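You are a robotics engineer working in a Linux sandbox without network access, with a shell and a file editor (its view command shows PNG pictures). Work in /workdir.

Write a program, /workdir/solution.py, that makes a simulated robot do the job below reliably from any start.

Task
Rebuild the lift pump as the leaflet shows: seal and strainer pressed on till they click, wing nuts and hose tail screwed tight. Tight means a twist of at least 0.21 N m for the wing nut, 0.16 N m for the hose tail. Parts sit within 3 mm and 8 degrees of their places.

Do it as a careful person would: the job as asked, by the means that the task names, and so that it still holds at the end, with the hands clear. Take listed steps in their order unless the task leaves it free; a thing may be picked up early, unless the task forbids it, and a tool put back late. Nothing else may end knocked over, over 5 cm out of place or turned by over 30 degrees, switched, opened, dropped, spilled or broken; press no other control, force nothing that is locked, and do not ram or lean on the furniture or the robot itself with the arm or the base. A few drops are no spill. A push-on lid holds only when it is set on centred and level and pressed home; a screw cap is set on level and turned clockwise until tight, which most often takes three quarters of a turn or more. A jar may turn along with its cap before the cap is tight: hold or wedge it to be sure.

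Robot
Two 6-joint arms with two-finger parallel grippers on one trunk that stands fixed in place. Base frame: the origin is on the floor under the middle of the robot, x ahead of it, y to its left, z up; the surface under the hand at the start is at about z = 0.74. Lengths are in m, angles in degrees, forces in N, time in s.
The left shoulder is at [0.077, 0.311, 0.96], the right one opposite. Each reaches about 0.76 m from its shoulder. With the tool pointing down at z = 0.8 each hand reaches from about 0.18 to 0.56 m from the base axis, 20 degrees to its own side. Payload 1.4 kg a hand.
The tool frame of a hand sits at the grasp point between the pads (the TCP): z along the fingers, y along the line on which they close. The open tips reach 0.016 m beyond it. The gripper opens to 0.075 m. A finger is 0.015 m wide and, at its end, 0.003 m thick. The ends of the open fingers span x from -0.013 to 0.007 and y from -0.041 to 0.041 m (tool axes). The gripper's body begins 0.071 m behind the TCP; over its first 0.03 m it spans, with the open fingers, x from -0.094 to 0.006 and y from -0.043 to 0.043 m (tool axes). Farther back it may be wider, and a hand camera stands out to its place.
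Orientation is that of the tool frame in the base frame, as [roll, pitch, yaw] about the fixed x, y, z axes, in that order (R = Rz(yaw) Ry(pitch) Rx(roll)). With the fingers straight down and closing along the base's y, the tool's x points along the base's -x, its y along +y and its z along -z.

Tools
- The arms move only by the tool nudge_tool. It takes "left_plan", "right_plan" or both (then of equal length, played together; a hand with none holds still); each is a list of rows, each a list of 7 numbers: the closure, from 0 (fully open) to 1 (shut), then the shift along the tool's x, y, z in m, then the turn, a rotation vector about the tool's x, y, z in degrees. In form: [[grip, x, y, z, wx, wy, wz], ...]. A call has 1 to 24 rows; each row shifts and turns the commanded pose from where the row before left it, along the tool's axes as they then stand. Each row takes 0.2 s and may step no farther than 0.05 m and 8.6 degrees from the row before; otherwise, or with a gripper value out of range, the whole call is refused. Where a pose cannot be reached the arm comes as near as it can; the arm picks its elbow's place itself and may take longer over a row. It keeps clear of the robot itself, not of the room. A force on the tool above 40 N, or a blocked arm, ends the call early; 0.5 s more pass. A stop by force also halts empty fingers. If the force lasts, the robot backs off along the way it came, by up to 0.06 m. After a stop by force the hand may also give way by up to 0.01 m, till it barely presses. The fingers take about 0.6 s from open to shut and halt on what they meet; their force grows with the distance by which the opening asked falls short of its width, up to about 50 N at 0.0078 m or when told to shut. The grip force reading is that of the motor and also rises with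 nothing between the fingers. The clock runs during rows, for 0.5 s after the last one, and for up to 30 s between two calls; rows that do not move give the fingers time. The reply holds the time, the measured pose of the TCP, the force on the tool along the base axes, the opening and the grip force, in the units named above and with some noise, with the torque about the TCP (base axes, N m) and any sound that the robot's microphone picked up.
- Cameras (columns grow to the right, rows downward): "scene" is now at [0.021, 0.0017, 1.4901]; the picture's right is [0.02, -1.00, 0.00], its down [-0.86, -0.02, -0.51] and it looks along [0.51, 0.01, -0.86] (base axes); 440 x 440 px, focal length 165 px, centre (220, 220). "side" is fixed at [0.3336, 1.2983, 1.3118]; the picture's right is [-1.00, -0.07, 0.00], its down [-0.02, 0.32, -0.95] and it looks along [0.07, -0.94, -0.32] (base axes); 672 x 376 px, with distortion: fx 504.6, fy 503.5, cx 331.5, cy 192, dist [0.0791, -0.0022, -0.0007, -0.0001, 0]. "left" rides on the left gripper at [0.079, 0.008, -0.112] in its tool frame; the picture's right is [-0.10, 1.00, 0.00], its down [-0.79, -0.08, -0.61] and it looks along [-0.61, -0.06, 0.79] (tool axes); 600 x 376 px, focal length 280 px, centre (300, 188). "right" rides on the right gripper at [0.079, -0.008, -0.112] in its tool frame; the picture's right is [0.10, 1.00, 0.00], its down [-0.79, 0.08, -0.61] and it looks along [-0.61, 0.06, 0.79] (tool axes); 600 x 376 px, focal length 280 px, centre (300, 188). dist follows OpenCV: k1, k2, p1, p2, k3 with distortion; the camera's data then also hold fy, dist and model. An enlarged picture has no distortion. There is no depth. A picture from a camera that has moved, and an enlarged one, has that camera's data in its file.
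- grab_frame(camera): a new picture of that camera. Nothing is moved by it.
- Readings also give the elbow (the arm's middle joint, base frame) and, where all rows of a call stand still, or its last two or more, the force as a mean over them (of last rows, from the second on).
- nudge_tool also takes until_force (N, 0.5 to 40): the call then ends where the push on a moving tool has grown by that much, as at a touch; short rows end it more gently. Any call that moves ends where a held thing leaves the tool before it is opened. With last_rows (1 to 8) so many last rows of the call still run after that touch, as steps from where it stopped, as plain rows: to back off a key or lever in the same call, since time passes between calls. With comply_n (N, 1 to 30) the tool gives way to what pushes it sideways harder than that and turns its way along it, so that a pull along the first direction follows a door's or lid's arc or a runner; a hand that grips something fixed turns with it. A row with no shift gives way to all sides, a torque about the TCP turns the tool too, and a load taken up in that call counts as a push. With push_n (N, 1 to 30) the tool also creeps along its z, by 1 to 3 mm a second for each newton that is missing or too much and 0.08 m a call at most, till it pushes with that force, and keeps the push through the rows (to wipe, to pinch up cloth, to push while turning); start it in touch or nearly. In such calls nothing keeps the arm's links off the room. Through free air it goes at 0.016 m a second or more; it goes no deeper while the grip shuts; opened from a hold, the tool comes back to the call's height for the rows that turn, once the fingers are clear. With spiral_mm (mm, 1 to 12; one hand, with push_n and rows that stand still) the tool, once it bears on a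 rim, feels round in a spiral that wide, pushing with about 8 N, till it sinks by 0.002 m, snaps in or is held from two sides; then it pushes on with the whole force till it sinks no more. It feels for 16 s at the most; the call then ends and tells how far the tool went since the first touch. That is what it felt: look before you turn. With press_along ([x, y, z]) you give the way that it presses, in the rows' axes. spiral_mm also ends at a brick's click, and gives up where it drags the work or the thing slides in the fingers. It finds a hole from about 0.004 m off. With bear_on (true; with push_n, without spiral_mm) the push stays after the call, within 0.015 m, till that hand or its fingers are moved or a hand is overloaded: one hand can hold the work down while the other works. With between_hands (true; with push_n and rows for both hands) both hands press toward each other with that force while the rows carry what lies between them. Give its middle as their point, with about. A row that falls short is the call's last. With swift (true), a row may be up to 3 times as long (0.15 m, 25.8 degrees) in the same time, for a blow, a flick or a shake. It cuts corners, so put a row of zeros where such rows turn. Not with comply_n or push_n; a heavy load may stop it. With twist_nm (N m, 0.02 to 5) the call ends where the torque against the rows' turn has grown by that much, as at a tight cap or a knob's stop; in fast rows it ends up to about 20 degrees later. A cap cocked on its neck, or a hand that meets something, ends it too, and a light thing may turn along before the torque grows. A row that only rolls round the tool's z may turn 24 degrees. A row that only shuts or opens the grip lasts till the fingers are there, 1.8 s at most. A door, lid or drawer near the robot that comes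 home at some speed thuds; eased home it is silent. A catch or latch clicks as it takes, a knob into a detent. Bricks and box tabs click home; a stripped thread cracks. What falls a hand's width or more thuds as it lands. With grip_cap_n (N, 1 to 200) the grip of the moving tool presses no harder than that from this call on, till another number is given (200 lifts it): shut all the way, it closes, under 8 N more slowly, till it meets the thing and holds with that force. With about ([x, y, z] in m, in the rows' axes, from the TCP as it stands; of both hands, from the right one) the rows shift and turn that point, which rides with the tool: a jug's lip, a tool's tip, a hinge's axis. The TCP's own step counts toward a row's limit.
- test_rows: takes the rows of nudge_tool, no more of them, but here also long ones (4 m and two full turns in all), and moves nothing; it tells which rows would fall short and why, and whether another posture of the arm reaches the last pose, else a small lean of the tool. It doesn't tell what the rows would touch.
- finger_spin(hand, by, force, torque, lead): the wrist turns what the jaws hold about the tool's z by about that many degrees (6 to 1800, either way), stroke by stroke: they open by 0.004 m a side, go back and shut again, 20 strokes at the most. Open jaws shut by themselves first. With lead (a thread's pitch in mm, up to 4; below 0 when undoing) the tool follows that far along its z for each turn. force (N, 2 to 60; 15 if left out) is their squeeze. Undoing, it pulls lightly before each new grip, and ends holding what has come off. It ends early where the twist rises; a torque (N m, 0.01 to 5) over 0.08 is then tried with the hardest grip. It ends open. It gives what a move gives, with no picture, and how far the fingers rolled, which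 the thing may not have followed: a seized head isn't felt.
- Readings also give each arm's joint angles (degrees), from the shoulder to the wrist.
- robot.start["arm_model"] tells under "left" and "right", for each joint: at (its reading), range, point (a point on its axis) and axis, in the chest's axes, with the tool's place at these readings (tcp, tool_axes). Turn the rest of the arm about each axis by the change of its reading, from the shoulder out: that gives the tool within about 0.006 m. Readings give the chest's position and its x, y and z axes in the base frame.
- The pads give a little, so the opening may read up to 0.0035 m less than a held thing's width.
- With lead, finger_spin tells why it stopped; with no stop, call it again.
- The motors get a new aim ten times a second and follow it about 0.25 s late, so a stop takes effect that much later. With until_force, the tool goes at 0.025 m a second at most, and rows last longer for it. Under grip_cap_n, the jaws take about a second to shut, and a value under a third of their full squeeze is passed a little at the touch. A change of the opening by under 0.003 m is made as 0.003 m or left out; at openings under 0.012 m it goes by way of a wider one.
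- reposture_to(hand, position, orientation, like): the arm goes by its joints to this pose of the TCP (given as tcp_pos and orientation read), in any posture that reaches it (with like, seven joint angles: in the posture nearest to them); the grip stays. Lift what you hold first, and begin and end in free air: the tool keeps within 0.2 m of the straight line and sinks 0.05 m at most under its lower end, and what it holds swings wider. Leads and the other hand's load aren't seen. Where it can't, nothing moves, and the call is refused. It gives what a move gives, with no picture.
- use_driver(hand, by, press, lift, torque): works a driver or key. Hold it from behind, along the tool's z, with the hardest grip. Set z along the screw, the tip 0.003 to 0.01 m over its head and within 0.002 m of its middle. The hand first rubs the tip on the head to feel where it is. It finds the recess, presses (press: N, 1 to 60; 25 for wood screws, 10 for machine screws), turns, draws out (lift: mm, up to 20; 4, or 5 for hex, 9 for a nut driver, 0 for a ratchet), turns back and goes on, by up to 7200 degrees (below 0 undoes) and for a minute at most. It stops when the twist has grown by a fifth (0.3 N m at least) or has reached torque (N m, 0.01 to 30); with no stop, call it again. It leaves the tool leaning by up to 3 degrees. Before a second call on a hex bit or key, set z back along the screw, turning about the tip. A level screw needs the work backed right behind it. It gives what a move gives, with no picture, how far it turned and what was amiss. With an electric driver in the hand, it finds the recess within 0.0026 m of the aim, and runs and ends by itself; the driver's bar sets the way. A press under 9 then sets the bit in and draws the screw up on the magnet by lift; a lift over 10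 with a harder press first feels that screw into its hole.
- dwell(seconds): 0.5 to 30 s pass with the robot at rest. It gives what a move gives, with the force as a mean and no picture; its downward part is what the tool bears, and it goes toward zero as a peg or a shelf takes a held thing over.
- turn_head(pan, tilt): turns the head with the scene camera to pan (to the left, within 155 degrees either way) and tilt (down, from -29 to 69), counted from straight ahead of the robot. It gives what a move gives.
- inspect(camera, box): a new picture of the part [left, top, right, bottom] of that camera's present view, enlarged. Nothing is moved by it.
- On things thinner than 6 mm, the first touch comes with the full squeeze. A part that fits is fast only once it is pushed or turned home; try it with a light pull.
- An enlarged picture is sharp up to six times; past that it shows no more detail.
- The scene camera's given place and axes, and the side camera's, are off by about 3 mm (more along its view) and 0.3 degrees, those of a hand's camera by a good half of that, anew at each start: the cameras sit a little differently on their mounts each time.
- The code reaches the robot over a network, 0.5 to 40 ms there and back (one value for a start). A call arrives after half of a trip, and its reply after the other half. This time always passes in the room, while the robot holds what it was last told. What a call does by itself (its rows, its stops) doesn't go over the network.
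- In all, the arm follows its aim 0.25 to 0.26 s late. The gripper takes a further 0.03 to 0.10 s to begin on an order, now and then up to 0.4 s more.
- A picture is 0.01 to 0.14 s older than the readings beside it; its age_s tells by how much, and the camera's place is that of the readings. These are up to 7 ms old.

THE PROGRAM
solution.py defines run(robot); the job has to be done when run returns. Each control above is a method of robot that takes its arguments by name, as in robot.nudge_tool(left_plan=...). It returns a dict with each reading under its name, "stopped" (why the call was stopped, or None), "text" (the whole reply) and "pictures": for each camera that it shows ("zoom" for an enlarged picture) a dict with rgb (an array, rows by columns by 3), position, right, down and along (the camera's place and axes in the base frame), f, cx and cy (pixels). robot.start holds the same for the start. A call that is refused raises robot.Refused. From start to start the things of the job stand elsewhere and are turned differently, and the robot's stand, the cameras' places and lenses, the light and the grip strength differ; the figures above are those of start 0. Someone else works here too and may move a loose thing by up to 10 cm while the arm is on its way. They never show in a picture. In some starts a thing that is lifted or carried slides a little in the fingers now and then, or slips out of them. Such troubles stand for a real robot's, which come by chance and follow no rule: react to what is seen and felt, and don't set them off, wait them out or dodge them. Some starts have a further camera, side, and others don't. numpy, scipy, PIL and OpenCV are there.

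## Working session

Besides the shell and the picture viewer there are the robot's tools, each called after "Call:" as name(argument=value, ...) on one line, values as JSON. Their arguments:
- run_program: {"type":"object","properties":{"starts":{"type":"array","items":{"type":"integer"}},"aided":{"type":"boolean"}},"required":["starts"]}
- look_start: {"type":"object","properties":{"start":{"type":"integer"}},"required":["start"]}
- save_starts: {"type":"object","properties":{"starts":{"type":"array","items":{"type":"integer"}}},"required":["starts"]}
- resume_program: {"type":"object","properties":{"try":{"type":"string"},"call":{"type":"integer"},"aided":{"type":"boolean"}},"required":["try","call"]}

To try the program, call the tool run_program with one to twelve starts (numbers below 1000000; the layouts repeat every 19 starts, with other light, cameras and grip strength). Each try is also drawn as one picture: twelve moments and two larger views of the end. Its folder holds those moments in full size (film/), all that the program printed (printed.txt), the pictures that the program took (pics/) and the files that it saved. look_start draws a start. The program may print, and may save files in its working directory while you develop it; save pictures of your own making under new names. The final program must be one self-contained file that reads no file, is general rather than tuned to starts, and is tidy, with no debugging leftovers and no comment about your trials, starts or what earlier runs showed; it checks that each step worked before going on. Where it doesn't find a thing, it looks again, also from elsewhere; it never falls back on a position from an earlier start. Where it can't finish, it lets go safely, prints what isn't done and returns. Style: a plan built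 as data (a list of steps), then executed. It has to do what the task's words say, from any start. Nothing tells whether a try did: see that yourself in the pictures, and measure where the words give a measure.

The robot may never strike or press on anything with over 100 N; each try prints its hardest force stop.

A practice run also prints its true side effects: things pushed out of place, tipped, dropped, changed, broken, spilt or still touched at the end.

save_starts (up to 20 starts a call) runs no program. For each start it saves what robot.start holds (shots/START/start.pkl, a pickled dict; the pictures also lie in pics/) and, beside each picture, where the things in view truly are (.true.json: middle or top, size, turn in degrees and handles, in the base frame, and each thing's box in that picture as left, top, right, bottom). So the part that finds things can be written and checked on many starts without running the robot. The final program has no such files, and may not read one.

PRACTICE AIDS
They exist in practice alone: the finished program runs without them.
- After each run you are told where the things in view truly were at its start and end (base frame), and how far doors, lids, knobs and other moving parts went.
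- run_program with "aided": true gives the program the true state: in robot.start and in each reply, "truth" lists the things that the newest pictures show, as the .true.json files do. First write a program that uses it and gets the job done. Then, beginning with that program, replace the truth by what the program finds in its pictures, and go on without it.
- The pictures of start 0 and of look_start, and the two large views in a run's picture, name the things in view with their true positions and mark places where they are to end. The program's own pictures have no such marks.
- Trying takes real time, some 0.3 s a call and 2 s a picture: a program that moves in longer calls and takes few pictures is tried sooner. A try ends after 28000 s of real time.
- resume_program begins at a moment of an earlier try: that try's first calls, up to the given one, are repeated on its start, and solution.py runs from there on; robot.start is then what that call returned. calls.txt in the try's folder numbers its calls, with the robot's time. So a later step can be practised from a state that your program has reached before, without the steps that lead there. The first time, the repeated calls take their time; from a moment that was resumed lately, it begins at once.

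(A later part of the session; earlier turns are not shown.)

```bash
        if isinstance(o, np.ndarray) and o.ndim == 3 and o.size > 3e5: return ('zeros', o.shape)
def dumps(o):
    b = io.BytesIO(); _P(b).dump(o); return b.getvalue()
def checkpoint(job, name):
    open('ck_%s.pkl' % name, 'wb').write(dumps(dict(calls=_CALLS[0], job=job)))
def dev_run(robot, main, seconds):
    dog = watchdog(seconds); robot = Spy(robot)
    try:
        if BLOB:
            st = loads(zlib.decompress(base64.b64decode(BLOB)), robot); _CALLS[0] = st['calls']; job = st['job']
            job.get_ready = lambda again: None
        else: job = Job(robot)
        main(job)
    except Exception: log(_tb.format_exc()); print(_tb.format_exc()[-600:])
    log('END'); dog.cancel()
EOF
cat > truth.py <<'EOF'

NAMES = {'shaft seal': SEAL, 'pump impeller': IMPELLER, 'pump gasket': GASKET, 'pump cover': COVER, 'wing nut': NUT, 'inlet strainer': STRAINER, 'valve poppet': POPPET, 'hose tail': TAIL}
import pickle, io
def loads(b, robot=None):
    class U(pickle.Unpickler):
        def persistent_load(self, p):
            k = p[0]
            return robot if k == 'robot' else PARTS[p[1]] if k == 'part' else PARTS[p[1]].grasps[p[2]] if k == 'grasp' else PLAN[p[1]] if k == 'step' else globals()[p[1]] if k == 'class' else np.zeros(p[1], np.uint8)
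    return U(io.BytesIO(b)).load()
EOF
cat > ../build.sh <<'EOF'
#!/bin/bash
# usage: build.sh experiment [checkpoint.pkl]  (dev build with harness);  build.sh final
cd /workdir/dev
if [ "$1" = final ]; then cat head.py geo.py vis.py kin.py models.py arm.py plan.py find.py job.py > ../solution.py; else
cat geo.py vis.py kin.py models.py arm.py plan.py find.py job.py truth.py dog.py harness.py > ../solution.py
if [ -n "$2" ]; then python3 - <<PY >> ../solution.py
import base64,zlib,sys
sys.path.insert(0,'/workdir/dev')
from off import *
b=open('/workdir/$2','rb').read(); print('BLOB = %r' % base64.b64encode(zlib.compress(b)))
print('resume at call', loads(b)['calls'], file=sys.stderr)
PY
else echo "BLOB = None" >> ../solution.py; fi
cat $1.py >> ../solution.py; fi
python3 -c "import ast;ast.parse(open('/workdir/solution.py').read())"
EOF
cat > full.py <<'EOF'
def run(robot): dev_run(robot, Job.work, 5400)
EOF
python3 - <<'EOF'
s = open('/workdir/dev/off.py').read()
s = s.replace("'find', 'job'):", "'find', 'job', 'truth'):")
s = s[:s.index("def load_old")] + s[s.index("def draw"):]
s += '''
def load_pic(fn):
    d = loads(open(fn, 'rb').read()); d['shot']['rgb'] = cv2.imdecode(d['shot']['jpg'], 1)[:, :, ::-1].copy()
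    return Picture(d['shot'], d['at'], d['wood']), d
def sheet(ims, cols, w, h, fn='/workdir/pics/m.png'):
    ims = [cv2.resize(i, (w, h), interpolation=cv2.INTER_AREA) for i in ims]
    ims += [np.zeros_like(ims[0])] * (-len(ims) % cols)
    cv2.imwrite(fn, np.vstack([np.hstack(ims[i:i + cols]) for i in range(0, len(ims), cols)]))
def label(im, text, s=0.9):
    im = np.ascontiguousarray(im); cv2.putText(im, text, (5, 28), cv2.FONT_HERSHEY_SIMPLEX, s, (0, 0, 255), 2); return im
'''
open('/workdir/dev/off.py', 'w').write(s)
open('/workdir/dev/vw.py', 'w').write('''import sys; sys.path.insert(0,'/workdir/dev')
from off import *
BYNAME = {p.name: p for p in PARTS}
def all_views():
    out = {}
    for f in sorted(glob.glob('/workdir/runs/0[23]*_start*/views.pkl')): out[int(f.split('start')[1].split('/')[0])] = f
    return dict(sorted(out.items()))
''')
s = open('/workdir/dev/sc.py').read().replace("exec(open('/workdir/dev/truth.py').read())\n", ""); open('/workdir/dev/sc.py', 'w').write(s)
EOF
cd ..; python3 - <<'EOF'
s = open('t42.py').read()
s = s.replace("(Shape(STAND), np.eye(4))", "(STAND, np.eye(4))").replace("spot(bench, p, part, others, n + 1)", "spot(bench, p, part, others, blobs(bench, p, part, others)[:n + 2])").replace("find_board(p)", "find_board(p, [])").replace("map_clutter", "map_table")
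s = s.replace("if kept or d < 25: print", "if kept and (d > 14 or abs(angle_between(s.T[:3, 2], EZ) - x['tilt']) > 12 or s.merit < 0.9) or not kept and d < 25: print").replace("elif s.overlap > 0.2", "elif not kept and s.merit > 0.8")
s = s.replace("    ims.append(im)", "    for u in p.project(bench.MAP[(bench.table > 0.5) & (np.roll(bench.table, 1, 0) < 0.5)]): cv2.circle(im, tuple(u.astype(int)), 2, (255, 0, 0), -1)\n    ims.append(im)\n    print('  found', sum(k for _, _, k, _ in out), 'time %.0f' % sum({id(p): t for p, _, _, t in out}.values()))\n    STATES[i] = dict(board=L, loose=[(PARTS.index(part), s.T) for part, s, kept, t in out if kept], table=bench.table, open_ground=bench.open_ground)")
s = s.replace("ims = []", "ims = []; STATES = {}").replace("sheet(ims, 2, 950, 640)", "sheet(ims, 3, 640, 400, '/workdir/pics/m%s.png' % sys.argv[2]); pickle.dump(STATES, open('/workdir/states%s.pkl' % sys.argv[2], 'wb'))")
open('t42.py', 'w').write(s)
EOF
export OMP_NUM_THREADS=1 OPENBLAS_NUM_THREADS=1; (python3 t42.py 0,1,2,3,4,5,6,7,8 a > a.txt 2>&1 &  python3 t42.py 9,10,11,12,13,14,15,16,17,18 b > b.txt 2>&1; wait); cat a.txt b.txt
```

```text
== 0 [502.47  20.55 754.  ]
  gasket    * sh 0.63 ov 0.68 sc 0.49 d  15 tilt   0/  0 0.5s 
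  impeller  * sh 0.54 ov 0.90 sc 1.05 d  14 tilt   0/  0 5.1s 
      (false strainer sh 0.26 ov 0.65)
  seal      * sh 0.47 ov 0.67 sc 0.69 d  10 tilt  32/  0 2.1s 
  wing nut  * sh 0.49 ov 0.71 sc 0.52 d  11 tilt 114/ 90 11.2s 
      (false wing nut sh 0.55 ov 0.27)
  found 10 time 26
== 1 [497.31  65.92 754.  ]
      (false strainer sh 0.34 ov 0.50)
  poppet    * sh 0.72 ov 0.83 sc 0.57 d  21 tilt   1/  0 1.2s <<<
  seal      * sh 0.49 ov 0.65 sc 0.72 d   5 tilt  44/  0 2.5s 
      (false wing nut sh 0.62 ov 0.26)
  found 10 time 22
== 2 [494.66 -27.13 754.  ]
  gasket    * sh 0.70 ov 0.70 sc 0.53 d  14 tilt   0/  0 0.5s 
      (false strainer sh 0.25 ov 0.68)
  seal      * sh 0.56 ov 0.74 sc 0.81 d   4 tilt  32/  0 2.6s 
  wing nut  * sh 0.48 ov 0.77 sc 0.58 d   3 tilt 111/ 90 5.1s 
  wing nut  * sh 0.44 ov 0.72 sc 0.52 d   5 tilt  12/ 90 5.1s 
  found 10 time 19
== 3 [493.69 -29.27 754.  ]
      (false strainer sh 0.37 ov 0.62)
  seal      * sh 0.49 ov 0.74 sc 0.77 d   3 tilt 150/  0 4.0s 
  found 10 time 21
== 4 [446.95  16.01 754.  ]
  seal      * sh 0.60 ov 0.73 sc 0.81 d   5 tilt 151/  0 3.0s 
  wing nut  * sh 0.56 ov 0.69 sc 0.54 d   7 tilt 114/ 90 7.5s 
  found 10 time 23
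== 5 [392.16  15.58 754.  ]
      (false strainer sh 0.39 ov 0.52)
  seal      * sh 0.56 ov 0.75 sc 0.82 d   4 tilt  29/  0 2.4s 
  wing nut  * sh 0.62 ov 0.74 sc 0.62 d   6 tilt 110/ 90 7.2s 
  found 10 time 23
== 6 [396.97  20.65 754.  ]
  seal      * sh 0.56 ov 0.75 sc 0.84 d   5 tilt  30/  0 1.9s 
  found 10 time 21
== 7 [347.74  18.38 754.  ]
      (false strainer sh 0.23 ov 0.60)
  seal      * sh 0.60 ov 0.76 sc 0.85 d   5 tilt  28/  0 4.0s 
  found 10 time 23
== 8 [402.03  15.06 754.  ]
      (false strainer sh 0.24 ov 0.57)
  seal      * sh 0.55 ov 0.78 sc 0.84 d  10 tilt  29/  0 2.8s 
  wing nut  * sh 0.46 ov 0.74 sc 0.52 d  10 tilt 119/ 90 8.9s 
      (false wing nut sh 0.56 ov 0.33)
      (false wing nut sh 0.57 ov 0.31)
  found 10 time 26
== 9 [490.52  21.73 754.  ]
  cover     * sh 0.58 ov 0.79 sc 0.60 d  15 tilt   0/  0 2.9s 
      (false strainer sh 0.33 ov 0.51)
  seal      * sh 0.46 ov 0.70 sc 0.73 d   4 tilt  30/  0 2.8s 
  found 10 time 18
== 10 [439.89 -30.82 754.  ]
      (false strainer sh 0.20 ov 0.67)
  seal      * sh 0.54 ov 0.75 sc 0.81 d   4 tilt  29/  0 3.2s 
  found 10 time 25
== 11 [445.27  20.21 754.  ]
      (false strainer sh 0.40 ov 0.56)
  seal      * sh 0.51 ov 0.75 sc 0.78 d   4 tilt  29/  0 3.8s 
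  found 10 time 28
== 12 [495.94  71.75 754.  ]
      (false strainer sh 0.26 ov 0.62)
  seal      * sh 0.39 ov 0.64 sc 0.61 d   5 tilt  30/  0 2.1s 
  found 10 time 16
== 13 [397.77  28.24 754.  ]
  gasket    * sh 0.70 ov 0.71 sc 0.54 d  20 tilt   0/  0 0.5s <<<
  seal      * sh 0.58 ov 0.72 sc 0.77 d  11 tilt 151/  0 2.5s 
  wing nut  * sh 0.56 ov 0.77 sc 0.61 d   8 tilt 113/ 90 3.6s 
  wing nut  * sh 0.51 ov 0.74 sc 0.58 d   7 tilt 114/ 90 3.6s 
  found 10 time 19
== 14 [490.59 -33.4  754.  ]
      (false strainer sh 0.28 ov 0.71)
  seal      * sh 0.44 ov 0.75 sc 0.77 d   5 tilt  30/  0 2.6s 
  wing nut  * sh 0.63 ov 0.69 sc 0.54 d   4 tilt 117/ 90 5.3s 
  wing nut  * sh 0.56 ov 0.70 sc 0.56 d   8 tilt 117/ 90 5.3s 
  found 10 time 18
== 15 [542.69  20.26 754.  ]
      (false strainer sh 0.34 ov 0.50)
  seal      * sh 0.48 ov 0.54 sc 0.58 d   2 tilt 119/  0 3.0s 
  found 10 time 24
== 16 [343.5   20.41 754.  ]
  strainer  * sh 0.41 ov 0.69 sc 0.71 d 362 tilt  34/180 2.2s <<<
  hose tail * sh 0.30 ov 0.16 sc 0.04 d 215 tilt 163/  0 1.0s <<<
  seal      * sh 0.55 ov 0.76 sc 0.85 d   3 tilt  28/  0 2.0s 
  wing nut  * sh 0.65 ov 0.75 sc 0.62 d   1 tilt 104/ 90 6.6s 
  found 9 time 21
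== 17 [394.61  14.07 754.  ]
      (false strainer sh 0.32 ov 0.58)
  seal      * sh 0.56 ov 0.71 sc 0.78 d   6 tilt  29/  0 2.4s 
  wing nut  * sh 0.50 ov 0.65 sc 0.58 d   9 tilt 114/ 90 4.4s 
  wing nut  * sh 0.43 ov 0.68 sc 0.61 d   8 tilt  35/ 90 4.4s 
  found 10 time 18
== 18 [393.57 -32.17 754.  ]
      (false strainer sh 0.31 ov 0.55)
  poppet    * sh 0.65 ov 0.83 sc 0.53 d  17 tilt   1/  0 1.1s <<<
  seal      * sh 0.54 ov 0.77 sc 0.84 d   3 tilt  28/  0 2.6s 
  found 10 time 18
```

```bash
cd /workdir; ls; wc -l dev/*.py; cat build.sh
```

```text
a.txt
all_truth.txt
b.txt
boards.pkl
build.sh
cal8.pkl
cal8b.pkl
calviews.pkl
cols.pkl
dev
dq_left.pkl
dq_right.pkl
hcols.pkl
old
par.pkl
parts_T.pkl
pics
runs
shots
solution.py
start0
statesa.pkl
statesb.pkl
t40.py
t41.py
t42.py
t43.py
tcn.pkl
   216 dev/arm.py
   101 dev/base0.py
     9 dev/dog.py
    14 dev/e1.py
    10 dev/e2.py
    31 dev/e3.py
    30 dev/e4.py
    54 dev/e5.py
    52 dev/e6.py
   169 dev/find.py
     1 dev/full.py
   242 dev/geo.py
   118 dev/harness.py
   537 dev/job.py
    77 dev/kin.py
    67 dev/kin_old.py
    42 dev/m_parts.py
    29 dev/m_pump.py
   162 dev/models.py
    14 dev/mont.py
    68 dev/off.py
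    67 dev/off_old.py
   235 dev/plan.py
    14 dev/sc.py
     9 dev/truth.py
   189 dev/vis.py
   133 dev/vis_old.py
   143 dev/vis_v2.py
     7 dev/vw.py
    35 dev/x1.py
    13 dev/x10.py
    75 dev/x11.py
    23 dev/x12.py
    71 dev/x2.py
    41 dev/x3.py
    35 dev/x4.py
    15 dev/x5.py
    30 dev/x6.py
    32 dev/x7.py
    52 dev/x8.py
    70 dev/x9.py
    68 dev/xlib.py
  3400 total
#!/bin/bash
# usage: build.sh experiment [checkpoint.pkl]  (dev build with harness);  build.sh final
cd /workdir/dev
if [ "$1" = final ]; then cat head.py geo.py vis.py kin.py models.py arm.py plan.py find.py job.py > ../solution.py; else
cat geo.py vis.py kin.py models.py arm.py plan.py find.py job.py truth.py dog.py harness.py > ../solution.py
if [ -n "$2" ]; then python3 - <<PY >> ../solution.py
import base64,zlib,sys
sys.path.insert(0,'/workdir/dev')
from off import *
b=open('/workdir/$2','rb').read(); print('BLOB = %r' % base64.b64encode(zlib.compress(b)))
print('resume at call', loads(b)['calls'], file=sys.stderr)
PY
else echo "BLOB = None" >> ../solution.py; fi
cat $1.py >> ../solution.py; fi
python3 -c "import ast;ast.parse(open('/workdir/solution.py').read())"
```

```bash
cd /workdir; cat dev/geo.py dev/kin.py dev/models.py
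```

```text
import collections
import copy
import functools

import cv2
import numpy as np
from scipy import ndimage
from scipy.spatial import ConvexHull
from scipy.spatial.transform import Rotation

EX, EY, EZ = np.eye(3)


# ---------------------------------------------------------------- poses (mm, degrees)

def rot(vec):
    """Rotation matrix of a rotation vector in degrees."""
    return cv2.Rodrigues(np.radians(np.asarray(vec, float)))[0]


def rotvec(R):
    return np.degrees(Rotation.from_matrix(R).as_rotvec())


def pose(p=(0, 0, 0), R=None):
    T = np.eye(4)
    T[:3, 3] = p
    if R is not None:
        T[:3, :3] = R
    return T


def spin(angle):
    return pose(R=rot(EZ * angle))


def turned(T, centre, vec):
    """T turned by the rotation vector vec about the point centre."""
    return pose(centre, rot(vec)) @ pose(-centre) @ T


def inv(T):
    return pose(-T[:3, :3].T @ T[:3, 3], T[:3, :3].T)


def apply(T, P):
    return np.asarray(P, float) @ T[:3, :3].T + T[:3, 3]


def grid(*axes):
    """Points at all combinations of the values along the axes."""
    return np.stack(np.meshgrid(*axes, indexing='ij'), -1).astype(float)


def shifted(T, d):
    return pose(T[:3, 3] + d, T[:3, :3])


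def moved(T, d):
    """T shifted by d[:3] and turned by d[3:] about its own origin, both along the outer axes."""
    return pose(T[:3, 3] + d[:3], rot(d[3:]) @ T[:3, :3])


def gap(A, B):
    """The d for which moved(A, d) is B."""
    return np.r_[B[:3, 3] - A[:3, 3], rotvec(B[:3, :3] @ A[:3, :3].T)]


def norm(v):
    return np.linalg.norm(v, axis=-1)


def unit(v):
    return v / np.maximum(norm(v), 1e-12)[..., None]


def wrap(angle, period=360.0):
    return (angle + period / 2) % period - period / 2


def polar(r, angle, z=0.0):
    return np.array([r * np.cos(np.radians(angle)), r * np.sin(np.radians(angle)), z])


def bearing(v):
    return np.degrees(np.arctan2(v[1], v[0]))


def angle_between(a, b):
    return np.degrees(np.arccos(np.clip(unit(a) @ unit(b), -1, 1)))


def upright(T):
    """T with the smallest turn that sets its z axis vertical."""
    z = T[:3, 2]
    return pose(T[:3, 3], rot(unit(np.cross(z, EZ) + 1e-9 * EX) * angle_between(z, EZ)) @ T[:3, :3])


# ---------------------------------------------------------------- solids

class Lathe:
    """Solid of revolution about a vertical axis; the profile (r, z) runs anticlockwise."""

    def __init__(self, profile, at=(0, 0), rings=None):
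        self.a = np.array(profile, float)
        self.b = np.roll(self.a, -1, 0)
        self.at = np.array([at[0], at[1], 0.0])
        self.rings = range(len(self.a)) if rings is None else rings

    def edges(self, eye, step):
        """Points and tangents along the rims and along the outline seen from eye."""
        e = eye - self.at
        P, D = [], []
        for r, z in self.a[list(self.rings)]:
            if r > 0:
                t = np.linspace(0, 2 * np.pi, max(12, int(2 * np.pi * r / step)), endpoint=False)
                P.append(np.c_[r * np.cos(t), r * np.sin(t), z + 0 * t])
                D.append(np.c_[-np.sin(t), np.cos(t), 0 * t])
        for (r0, z0), (r1, z1) in zip(self.a, self.b):
            if z1 - z0 > 0.9 and max(r0, r1) > 0:
                c = (r0 + (r1 - r0) / (z1 - z0) * (e[2] - z0)) / max(np.hypot(e[0], e[1]), 1e-6)
                n = max(1, int((z1 - z0) / step))
                s = (np.arange(n)[:, None] + 0.5) / n
                for side in (-1, 1) if abs(c) < 1 else ():
                    t = bearing(e) + side * np.degrees(np.arccos(c))
                    p, q = polar(r0, t, z0), polar(r1, t, z1)
                    P.append(p + s * (q - p))
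                    D.append(np.tile(unit(q - p), (n, 1)))
        if not P:
            return np.zeros((0, 3)), np.zeros((0, 3))
        return np.vstack(P) + self.at, np.vstack(D)

    def blocks(self, P, U, near):
        """Whether the rays from P along U meet the surface beyond the distance near."""
        P = P - self.at
        hit = np.zeros(len(P), bool)
        uu, pu, pp = (U[:, :2] ** 2).sum(1), (P[:, :2] * U[:, :2]).sum(1), (P[:, :2] ** 2).sum(1)
        with np.errstate(all='ignore'):
            for (r0, z0), (r1, z1) in zip(self.a, self.b):
                if abs(z1 - z0) < 1e-6:
                    t = (z0 - P[:, 2]) / U[:, 2]
                    r = np.sqrt(pp + 2 * t * pu + t * t * uu)
                    hit |= (t > near) & (r >= min(r0, r1)) & (r <= max(r0, r1))
                elif max(r0, r1) > 0:
                    k = (r1 - r0) / (z1 - z0)
                    m, n = r0 + k * (P[:, 2] - z0), k * U[:, 2]
                    A, B = uu - n * n, pu - m * n
                    root = np.sqrt(B * B - A * (pp - m * m))
                    for t in ((-B - root) / A, (-B + root) / A):
                        z = P[:, 2] + t * U[:, 2]
                        hit |= (t > near) & (z >= min(z0, z1)) & (z <= max(z0, z1))
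        return hit

    def distance(self, P):
        """Signed distance, below zero inside."""
        Q = np.c_[norm(P[:, :2] - self.at[:2]) + 1e-9, P[:, 2]][:, None] - self.a
        d = self.b - self.a
        s = np.clip((Q * d).sum(2) / (d * d).sum(1), 0, 1)
        on_axis = (self.a[:, 0] == 0) & (self.b[:, 0] == 0)
        dist = norm(Q - s[..., None] * d)[:, ~on_axis].min(1)
        crosses = (Q[..., 1] >= 0) != (Q[..., 1] >= d[:, 1])
        right = (Q[..., 0] * d[:, 1] - Q[..., 1] * d[:, 0]) * d[:, 1] < 0
        return np.where((crosses & right).sum(1) % 2, -dist, dist)


class Wire:
    """A line through some corners, which hides nothing."""

    def __init__(self, corners):
        self.corners = np.array(corners, float)
        self.lines = [(i, i + 1) for i in range(len(corners) - 1)]

    def edges(self, eye, step):
        P, D = [np.zeros((0, 3))], [np.zeros((0, 3))]
        for i, j in self.lines:
            p, q = self.corners[i], self.corners[j]
            n = int(norm(q - p) / step + 0.4)
            P.append(p + (np.arange(n)[:, None] + 0.5) / max(n, 1) * (q - p))
            D.append(np.tile(unit(q - p), (n, 1)))
        return np.vstack(P), np.vstack(D)

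    def blocks(self, P, U, near):
        return np.zeros(len(P), bool)

    def distance(self, P):
        return np.full(len(P), np.inf)


class Convex(Wire):
    """Convex hull of some corners."""

    def __init__(self, corners, drawn=True):
        super().__init__(corners)
        hull = ConvexHull(self.corners)
        self.planes = np.unique(hull.equations.round(6), axis=0)
        self.lines = sorted({tuple(sorted(set(hull.simplices[i]) & set(hull.simplices[j])))
                             for i, near in enumerate(hull.neighbors) for j in near
                             if drawn and hull.equations[i, :3] @ hull.equations[j, :3] < 0.97})

    def blocks(self, P, U, near):
        height, rate = P @ self.planes[:, :3].T + self.planes[:, 3], U @ self.planes[:, :3].T
        t = -height / np.where(np.abs(rate) < 1e-9, 1e-9, rate)
        enter = np.where(rate <= -1e-9, t, near).max(1)
        return np.where(rate > -1e-9, t, np.inf).min(1) > np.maximum(enter, near)

    def distance(self, P):
        return (P @ self.planes[:, :3].T + self.planes[:, 3]).max(1)


def box(xs, ys, zs, turn=0.0, drawn=True):
    return Convex(apply(spin(turn), [(x, y, z) for x in xs for y in ys for z in zs]), drawn)


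def tube(inner, outer, z0, z1, at=(0, 0)):
    return Lathe([(inner, z0), (outer, z0), (outer, z1), (inner, z1)], at)


class Shape:
    """A union of solids."""

    def __init__(self, *solids):
        self.solids = solids

    def distance(self, P):
        return np.min([s.distance(P) for s in self.solids], 0)

    def hides(self, P, eye, T=np.eye(4)):
        """Whether the shape, at the pose T, stands between the points P and the eye."""
        P, eye = apply(inv(T), P), apply(inv(T), eye)
        U = unit(eye - P)
        return np.any([s.blocks(P, U, 0.25) for s in self.solids], 0)

    def visible_edges(self, eye, step, wanted=None):
        found = [s.edges(eye, step) for s in self.solids]
        P, D = np.vstack([p for p, _ in found]), np.vstack([d for _, d in found])
        owner = np.repeat(np.arange(len(found)), [len(p) for p, _ in found])
        keep = np.ones(len(P), bool) if wanted is None else wanted(P)
        keep[keep] = ~self.hides(P[keep], eye)
        for i, s in enumerate(self.solids):
            others = keep & (owner != i)
            keep[others] = s.distance(P[others]) > 0.05
        return P[keep], D[keep]


# ---------------------------------------------------------------- arm kinematics

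JOINTS = [0, 1, 3, 4, 5, 6]


def camera_pose(shot):
    axes = np.stack([shot['right'], shot['down'], shot['along']], 1)
    return pose(np.array(shot['position']) * 1000, Rotation.from_matrix(axes).as_matrix())


def read_pose(reply, hand):
    R = Rotation.from_euler('xyz', reply[hand + '_orientation'], degrees=True).as_matrix()
    return pose(np.array(reply[hand + '_tcp_pos']) * 1000, R)


def tool_pose(p, yaw, tilt):
    """Fingers down, leaning by tilt toward the bearing yaw, the camera behind them."""
    return pose(p, rot(EZ * yaw) @ rot(-EY * tilt) @ np.diag([-1.0, 1.0, -1.0]))


class Chain:
    """Kinematics of an arm: a turret, three joints in its plane (as complex numbers), wrist yaw and roll."""

    def __init__(self, start, hand):
        model = start['arm_model'][hand]
        home = np.array(model['at'])[JOINTS]
        points, axes = np.array(model['point'])[JOINTS] * 1000, np.array(model['axis'])[JOINTS]
        self.low, self.high = np.array(model['range'])[JOINTS].T
        self.base = pose(np.array(start['chest position']) * 1000, np.array(start['chest axes']).T) @ pose(points[0])
        wrist = points[5] + axes[5] * ((points[4] - points[5]) @ axes[5])
        x, _, z = apply(spin(-home[0] * axes[0, 2]), np.array([*points[1:4], wrist]) - points[0]).T
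        self.shoulder = x[0] + 1j * z[0]
        self.bones = np.diff(x + 1j * z) * np.exp(1j * np.radians(np.cumsum(home[1:4])))
        self.wrist = np.array(model['tool_axes']) @ (wrist - np.array(model['tcp']) * 1000)

    def knuckles(self, q):
        bones = self.bones * np.exp(-1j * np.radians(np.cumsum(q[1:4])))
        return self.shoulder + np.r_[0, np.cumsum(bones)]

    def forward(self, q):
        wrist = self.knuckles(q)[3]
        R = rot(EY * sum(q[1:4])) @ rot(EX * (q[4] - 90)) @ rot(EZ * q[5])
        return self.base @ spin(q[0]) @ pose((wrist.real, 0, wrist.imag), R) @ pose(-self.wrist)

    def inverse(self, T):
        """Joint angles for one pose or an array of poses; NaN where out of reach."""
        T = inv(self.base) @ T @ pose(self.wrist)
        turret = np.arctan2(T[..., 1, 3], T[..., 0, 3])
        c, s = np.cos(turret)[..., None], np.sin(turret)[..., None]
        X, Y, Z = c * T[..., 0, :] + s * T[..., 1, :], c * T[..., 1, :] - s * T[..., 0, :], T[..., 2, :]
        pitch = np.arctan2(X[..., 2], Z[..., 2]) % (2 * np.pi)
        span = X[..., 3] + 1j * Z[..., 3] - self.shoulder - self.bones[2] * np.exp(-1j * pitch)
        a, b = self.bones[:2]
        with np.errstate(invalid='ignore'):
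            upper = np.angle(span) + np.arccos((abs(span) ** 2 + abs(a) ** 2 - abs(b) ** 2) / (2 * abs(span) * abs(a)))
            fore = np.angle(span - abs(a) * np.exp(1j * upper))
            first, second = np.angle(a) - upper, np.angle(b) - fore
            return np.degrees(np.stack([turret, first, second - first, pitch - second,
                                        np.arccos(Y[..., 2]), np.arctan2(Y[..., 0], Y[..., 1])], -1))

    def leeway(self, q):
        """Degrees to the nearest joint limit, the stretched elbow included."""
        stretched = np.degrees(np.angle(self.bones[1] / self.bones[0]))
        room = np.minimum(q - self.low, self.high - q).min(-1)
        return np.nan_to_num(np.minimum(room, (q[..., 2] - stretched - 15) / 2), nan=-99)

    def load(self, q):
        """Rough torques of gravity about the joints, in N m."""
        T = inv(self.base @ spin(q[0])) @ self.forward(q)
        r = self.knuckles(q).real
        hand = apply(T, (-35, 0, -100))
        masses, reach = np.array([1.5, 1.0, 0.85, 0.75]), np.r_[(r[:-1] + r[1:]) / 2, hand[0]]
        torque = 0.75 * np.cross(hand - (r[3], 0, hand[2]), -EZ)
        return 0.00981 * np.r_[0, [masses[i:] @ (reach[i:] - r[i]) for i in range(3)],
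                               torque @ rot(EY * sum(q[1:4]))[:, 0], torque @ T[:3, 2]]


# ---------------------------------------------------------------- the kit and the hand

TABLE_TOP, BOARD_TOP = 740.0, 754.0
STUDS = (-90, 30, 150)
STUD_CIRCLE, STUD_TOP = 44.0, 85.7
OUTLET = (0.0, 62.0)

BOARD = Shape(
    box((-125, 125), (-290, 290), (TABLE_TOP - BOARD_TOP, 0)),
    *[tube(0, 2.3, -1, 5.4, (-75, y)) for y in (-110, -172, -234)],
    tube(7.2, 11.3, -1, 8.7, (-75, 245)), tube(0, 9.3, -1, 3.5, (50, 255)), tube(0, 19.8, -1, 3.5, (50, -150)))

PUMP = Shape(
    box((-46.2, 46.2), (-54.7, 54.7), (0, 6.8)),
    *[box(xs, (-64.4, 64.4), (0, 6.3)) for xs in ((-54.4, -46.3), (46.3, 54.4))],
    *[box((-54.4, 54.4), ys, (0, 6.3)) for ys in ((-64.4, -56.4), (56.4, 64.4))],
    Lathe([(0, 6), (36, 6), (36, 48.2), (33.9, 50.3), (0, 50.3)]),
    Lathe([(0, 49), (28.9, 49), (28.9, 66), (22, 66), (22, 56.4), (0, 56.4)]),
    Lathe([(0, 55), (3.95, 55), (3.95, 79), (0, 79)], rings=()),
    tube(0, 13, 50.4, 73.8, OUTLET), tube(8.25, 9.9, 73, 84.1, OUTLET), box((-7.9, 7.9), (25, 52), (50.4, 64)),
    *[solid for a in STUDS for solid in (
        tube(0, 7.9, 50.4, 66, polar(STUD_CIRCLE, a)), box((25, STUD_CIRCLE), (-6.9, 6.9), (50.4, 66), a),
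        Lathe([(0, 65), (2.9, 65), (2.9, STUD_TOP - 0.9), (2, STUD_TOP), (0, STUD_TOP)], polar(STUD_CIRCLE, a), (3,)))])

KIT = Shape(*PUMP.solids, *BOARD.solids)
POSTS = Shape(tube(0, 9, -1, 7, (-75, 115)), tube(0, 14, -1, 7, (-75, 180)),
              box((3, 67), (155, 161), (-1, 8)), box((3, 67), (189, 195), (-1, 8)))
STAND = Shape(box((-120, 164), (-455, 455), (800, 860)))


def ears(width, height):
    return [solid for a in STUDS for solid in (tube(3.6, 8, 0, height, polar(STUD_CIRCLE, a)),
                                               box((26, 39), (-width / 2, width / 2), (0, height), a))]


def vanes():
    solids = []
    for turn in range(0, 360, 60):
        line = [polar(r, a + turn) for r, a in ((7, 38), (13.5, 43.8), (19.7, 56.4))]
        for p, q in zip(line, line[1:]):
            side = np.cross(unit(q - p), EZ) * 0.76
            solids.append(Convex([end + s * side + z * EZ for end in (p, q) for s in (-1, 1) for z in (1, 9.3)]))
    return solids


PAD_SPOTS = [(-3.5, 10), (-2, 7), (-1, 5), (0, 3.5), (0, 2.5), (3, 5), (3, 3), (-3, 3.5)]


class Part:
    """A kind of loose part, upright on its origin.

    colour: its tint, how far that varies, and the range of its lightness.
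    period: the turn about z after which it is the same (15 stands for round).
    pinches: the ways to hold it, as (a frame between the pads with y across them, width).
    rests: the tilts about x at which it can lie, each with the lean from which it falls back to it.
    """

    def __init__(self, name, solids, colour, period, pinches, rests):
        self.name, self.shape, self.period, self.rests = name, Shape(*solids), period, rests
        self.tint, self.tint_spread, self.shades = np.array(colour)
        self.points = np.vstack([solid.edges(1e4 * EX, 2.0)[0] for solid in solids])
        self.middle = np.array([0, 0, self.points[:, 2].max() / 2])
        self.radius = norm(self.points - self.middle).max()
        self.spins = np.array([spin(a) for a in range(0, 360, period)])
        tilts = range(-30, 61, 10) if len(rests) == 1 else range(-170, 181, 10)
        self.grasps = [Grasp(self, at @ tool_pose((0, 0, 0), 0, tilt), width, *spot)
                       for at, width in pinches for tilt in tilts for spot in PAD_SPOTS]

    def standing(self, R):
        """Its pose when turned by R, with its lowest point at z = 0 and its middle over the origin."""
        x, y, _ = R @ self.middle
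        return pose((-x, -y, -(self.points @ R[2]).min()), R)

    def upset(self, up):
        """What it costs to let it go with these directions of its own upward: least if it ends safely upright."""
        costs = []
        for tilt, safe in self.rests.items():
            lean = np.degrees(np.arccos(np.clip(up @ (self.spins[:, :3, :3] @ rot(EX * tilt)[2]).T, -1, 1))).min(-1)
            costs.append(tilt / 5 + 4 * (lean / safe) ** 2)
        return np.min(costs, 0)


class Grasp:
    """The tool's pose in a part's frame when the pinch lies on the pads at x, so deep behind their tips."""

    def __init__(self, part, pinch, width, x, depth):
        self.part, self.width = part, width
        self.T, self.spot = pinch @ pose((-x, 0, depth - 16)), np.array([x, 0, 16 - depth])
        self.margin = min(depth, 6.5 - x, 0.7 * (x + 4 + depth))

    def fits(self):
        balls = hand_balls(self.width + 2)
        return (self.part.shape.distance(apply(self.T, balls[:, :3])) - balls[:, 3]).min() > 0.5


def across(width, height, yaws=(0,), at=(0, 0)):
    return [(pose((at[0], at[1], height)) @ spin(yaw), width) for yaw in yaws]


WING = [(5.2, 2.7), (12.6, 6.4), (14.4, 12.6), (13.4, 18.9), (8.7, 19), (4.8, 8)]
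BARBS = [(7, 13), (7, 18.5), (8, 18.5), (7, 24.2), (8, 24.2), (7, 29.8), (8, 29.8), (7, 35.5)]
BLACK, GREY = ((-0.14, 0.3), (0.055, 0.06), (-4, -0.7)), ((-0.14, 0.3), (0.055, 0.06), (-1.3, 4))
RED, GREEN = ((0.63, 0.06), (0.12, 0.08), (-4, 4)), ((-0.76, -0.22), (0.14, 0.1), (-4, 4))
YELLOW, BRASS = ((0.02, -0.75), (0.07, 0.25), (-4, 4)), ((0.15, -0.7), (0.1, 0.22), (-4, 4))

SEAL = Part('seal', [Lathe([(4.25, 0), (10, 0), (10, 2.65), (10, 4.74), (10, 7.5), (5, 7.5), (4.25, 6.75)])],
            BLACK, 15, across(20, 5.5), {0: 40, 90: 8})
IMPELLER = Part('impeller', [tube(4.22, 20, 0, 2.25), tube(4.22, 8, 1, 15), box((-4, 4), (-4.9, -2.87), (1, 14.999)), *vanes()],
                GREY, 360, across(16, 13.5, range(0, 360, 15)), {0: 30})
GASKET = Part('gasket', [tube(22, 29, 0, 3.5), *ears(10, 3.5)],
              RED, 120, across(16, 3, (-110, -90, -70, 70, 90, 110), (0, -STUD_CIRCLE)), {0: 15})
COVER = Part('cover', [Lathe([(9.9, 0), (29, 0), (29, 6.5), (26.8, 6.5), (26.8, 9.6), (13.9, 9.6), (13.9, 23.5), (9.9, 23.5)]),
                       *ears(12, 6.5)],
             GREY, 120, across(27.8, 18, range(0, 120, 15)), {0: 15})
NUT = Part('wing nut', [tube(3.3, 7, 0, 8.5), *[Convex([(s * x, y, z) for x, z in WING for y in (-2.2, 2.2)]) for s in (-1, 1)]],
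           GREY, 180, across(14, 6) + across(28.8, 12.6, [90]), {0: 14, 90: 15, 115: 10})
STRAINER = Part('strainer', [Lathe([(0, 12.5), (14.4, 12.5), (14.4, 1), (15.2, 0), (17, 0), (17, 19.5), (14.5, 22), (0, 22)])],
                YELLOW, 15, across(34, 11), {0: 30, 90: 12, 180: 30})
POPPET = Part('poppet', [Lathe([(0, 0), (6, 0), (7, 1), (7, 14.7), (4, 17.8), (4, 37), (3, 38), (0, 38)])],
              GREEN, 15, across(8, 31), {0: 6, 90: 25})
TAIL = Part('hose tail', [Lathe([(4.7, 10), (10.5, 10), (10.5, 0), (14.7, 0), (14.7, 8), (14.7, 13), *BARBS, (4.7, 35.5)],
                                rings=(0, 2, 3, 4, 5, 13, 14))],
            BRASS, 15, across(29.4, 8) + across(16, 27), {0: 25, 107: 20})
PARTS = (COVER, GASKET, IMPELLER, STRAINER, TAIL, POPPET, SEAL, NUT)

FINGER = [(16, -4, 2.7), (-13, -32, 7.4), (-48, -94, 22), (-62, -94, 26)]


def hand_shape(opening):
    """What the hand hides from its own camera."""
    solids = [box((-94, 8), (-70, 70), (-110, -60), drawn=False)]
    for side in (-1, 1):
        cuts = [[(x, side * (opening / 2 + y), z) for x in (back, 6.5) for y in (-0.3, thick + 0.5)] for z, back, thick in FINGER]
        solids += [Convex(a + b, drawn=False) for a, b in zip(cuts, cuts[1:])]
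    return Shape(*solids)


def open_fingers():
    """The edges that the hand's camera sees of the wide open fingers."""
    outer = [(6.4, 39.7, 13.7), (6.4, 44.5, -12.8), (6.4, 59.3, -48)]
    inner = [(6.4, 37, 13.7), (-6.5, 37, 13.7), (-40.5, 38.4, -27)]
    return Shape(*[Wire(np.array(outer[::-1] + inner) * (1, side, 1)) for side in (-1, 1)])


HAND_CORNERS = np.array([(5, 0, 16), (-3, 0, 16), (-32, 0, -13), (-94, 0, -48), (98, 0, -114), (92, 0, -108)])


@functools.lru_cache(None)
def hand_balls(opening):
    """Balls (x, y, z, radius) in the tool frame that stand for the hand when clearances are reckoned."""
    zs, backs, thicks = np.array(FINGER[::-1]).T
    balls = [(86, y, -120, 12) for y in (-8, 8)] + [(x, 0, -116, 10) for x in (10, 35, 60)]
    balls += [(x, y, -82, 20) for x in (-80, -45, -10) for y in (-45, -15, 15, 45)]
    balls += [(-50, 0, -120, 36), (-44, 0, -185, 70)]
    for z in (16, 14.5, 12, 8, 4, 0, -5, -11, -18, -26, -35, -45, -58):
        back, thick, step = np.interp(z, zs, backs), np.interp(z, zs, thicks), 3 + (16 - z) / 7
        for x in np.linspace(back + (z == 16), 6.5 - 1.5 * (z == 16), int((6.5 - back) / step) + 2):
            balls += [(x, side * (opening / 2 + y), z, (step - 3) / 3) for side in (-1, 1) for y in (0, thick)]
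    return np.array(balls)
```

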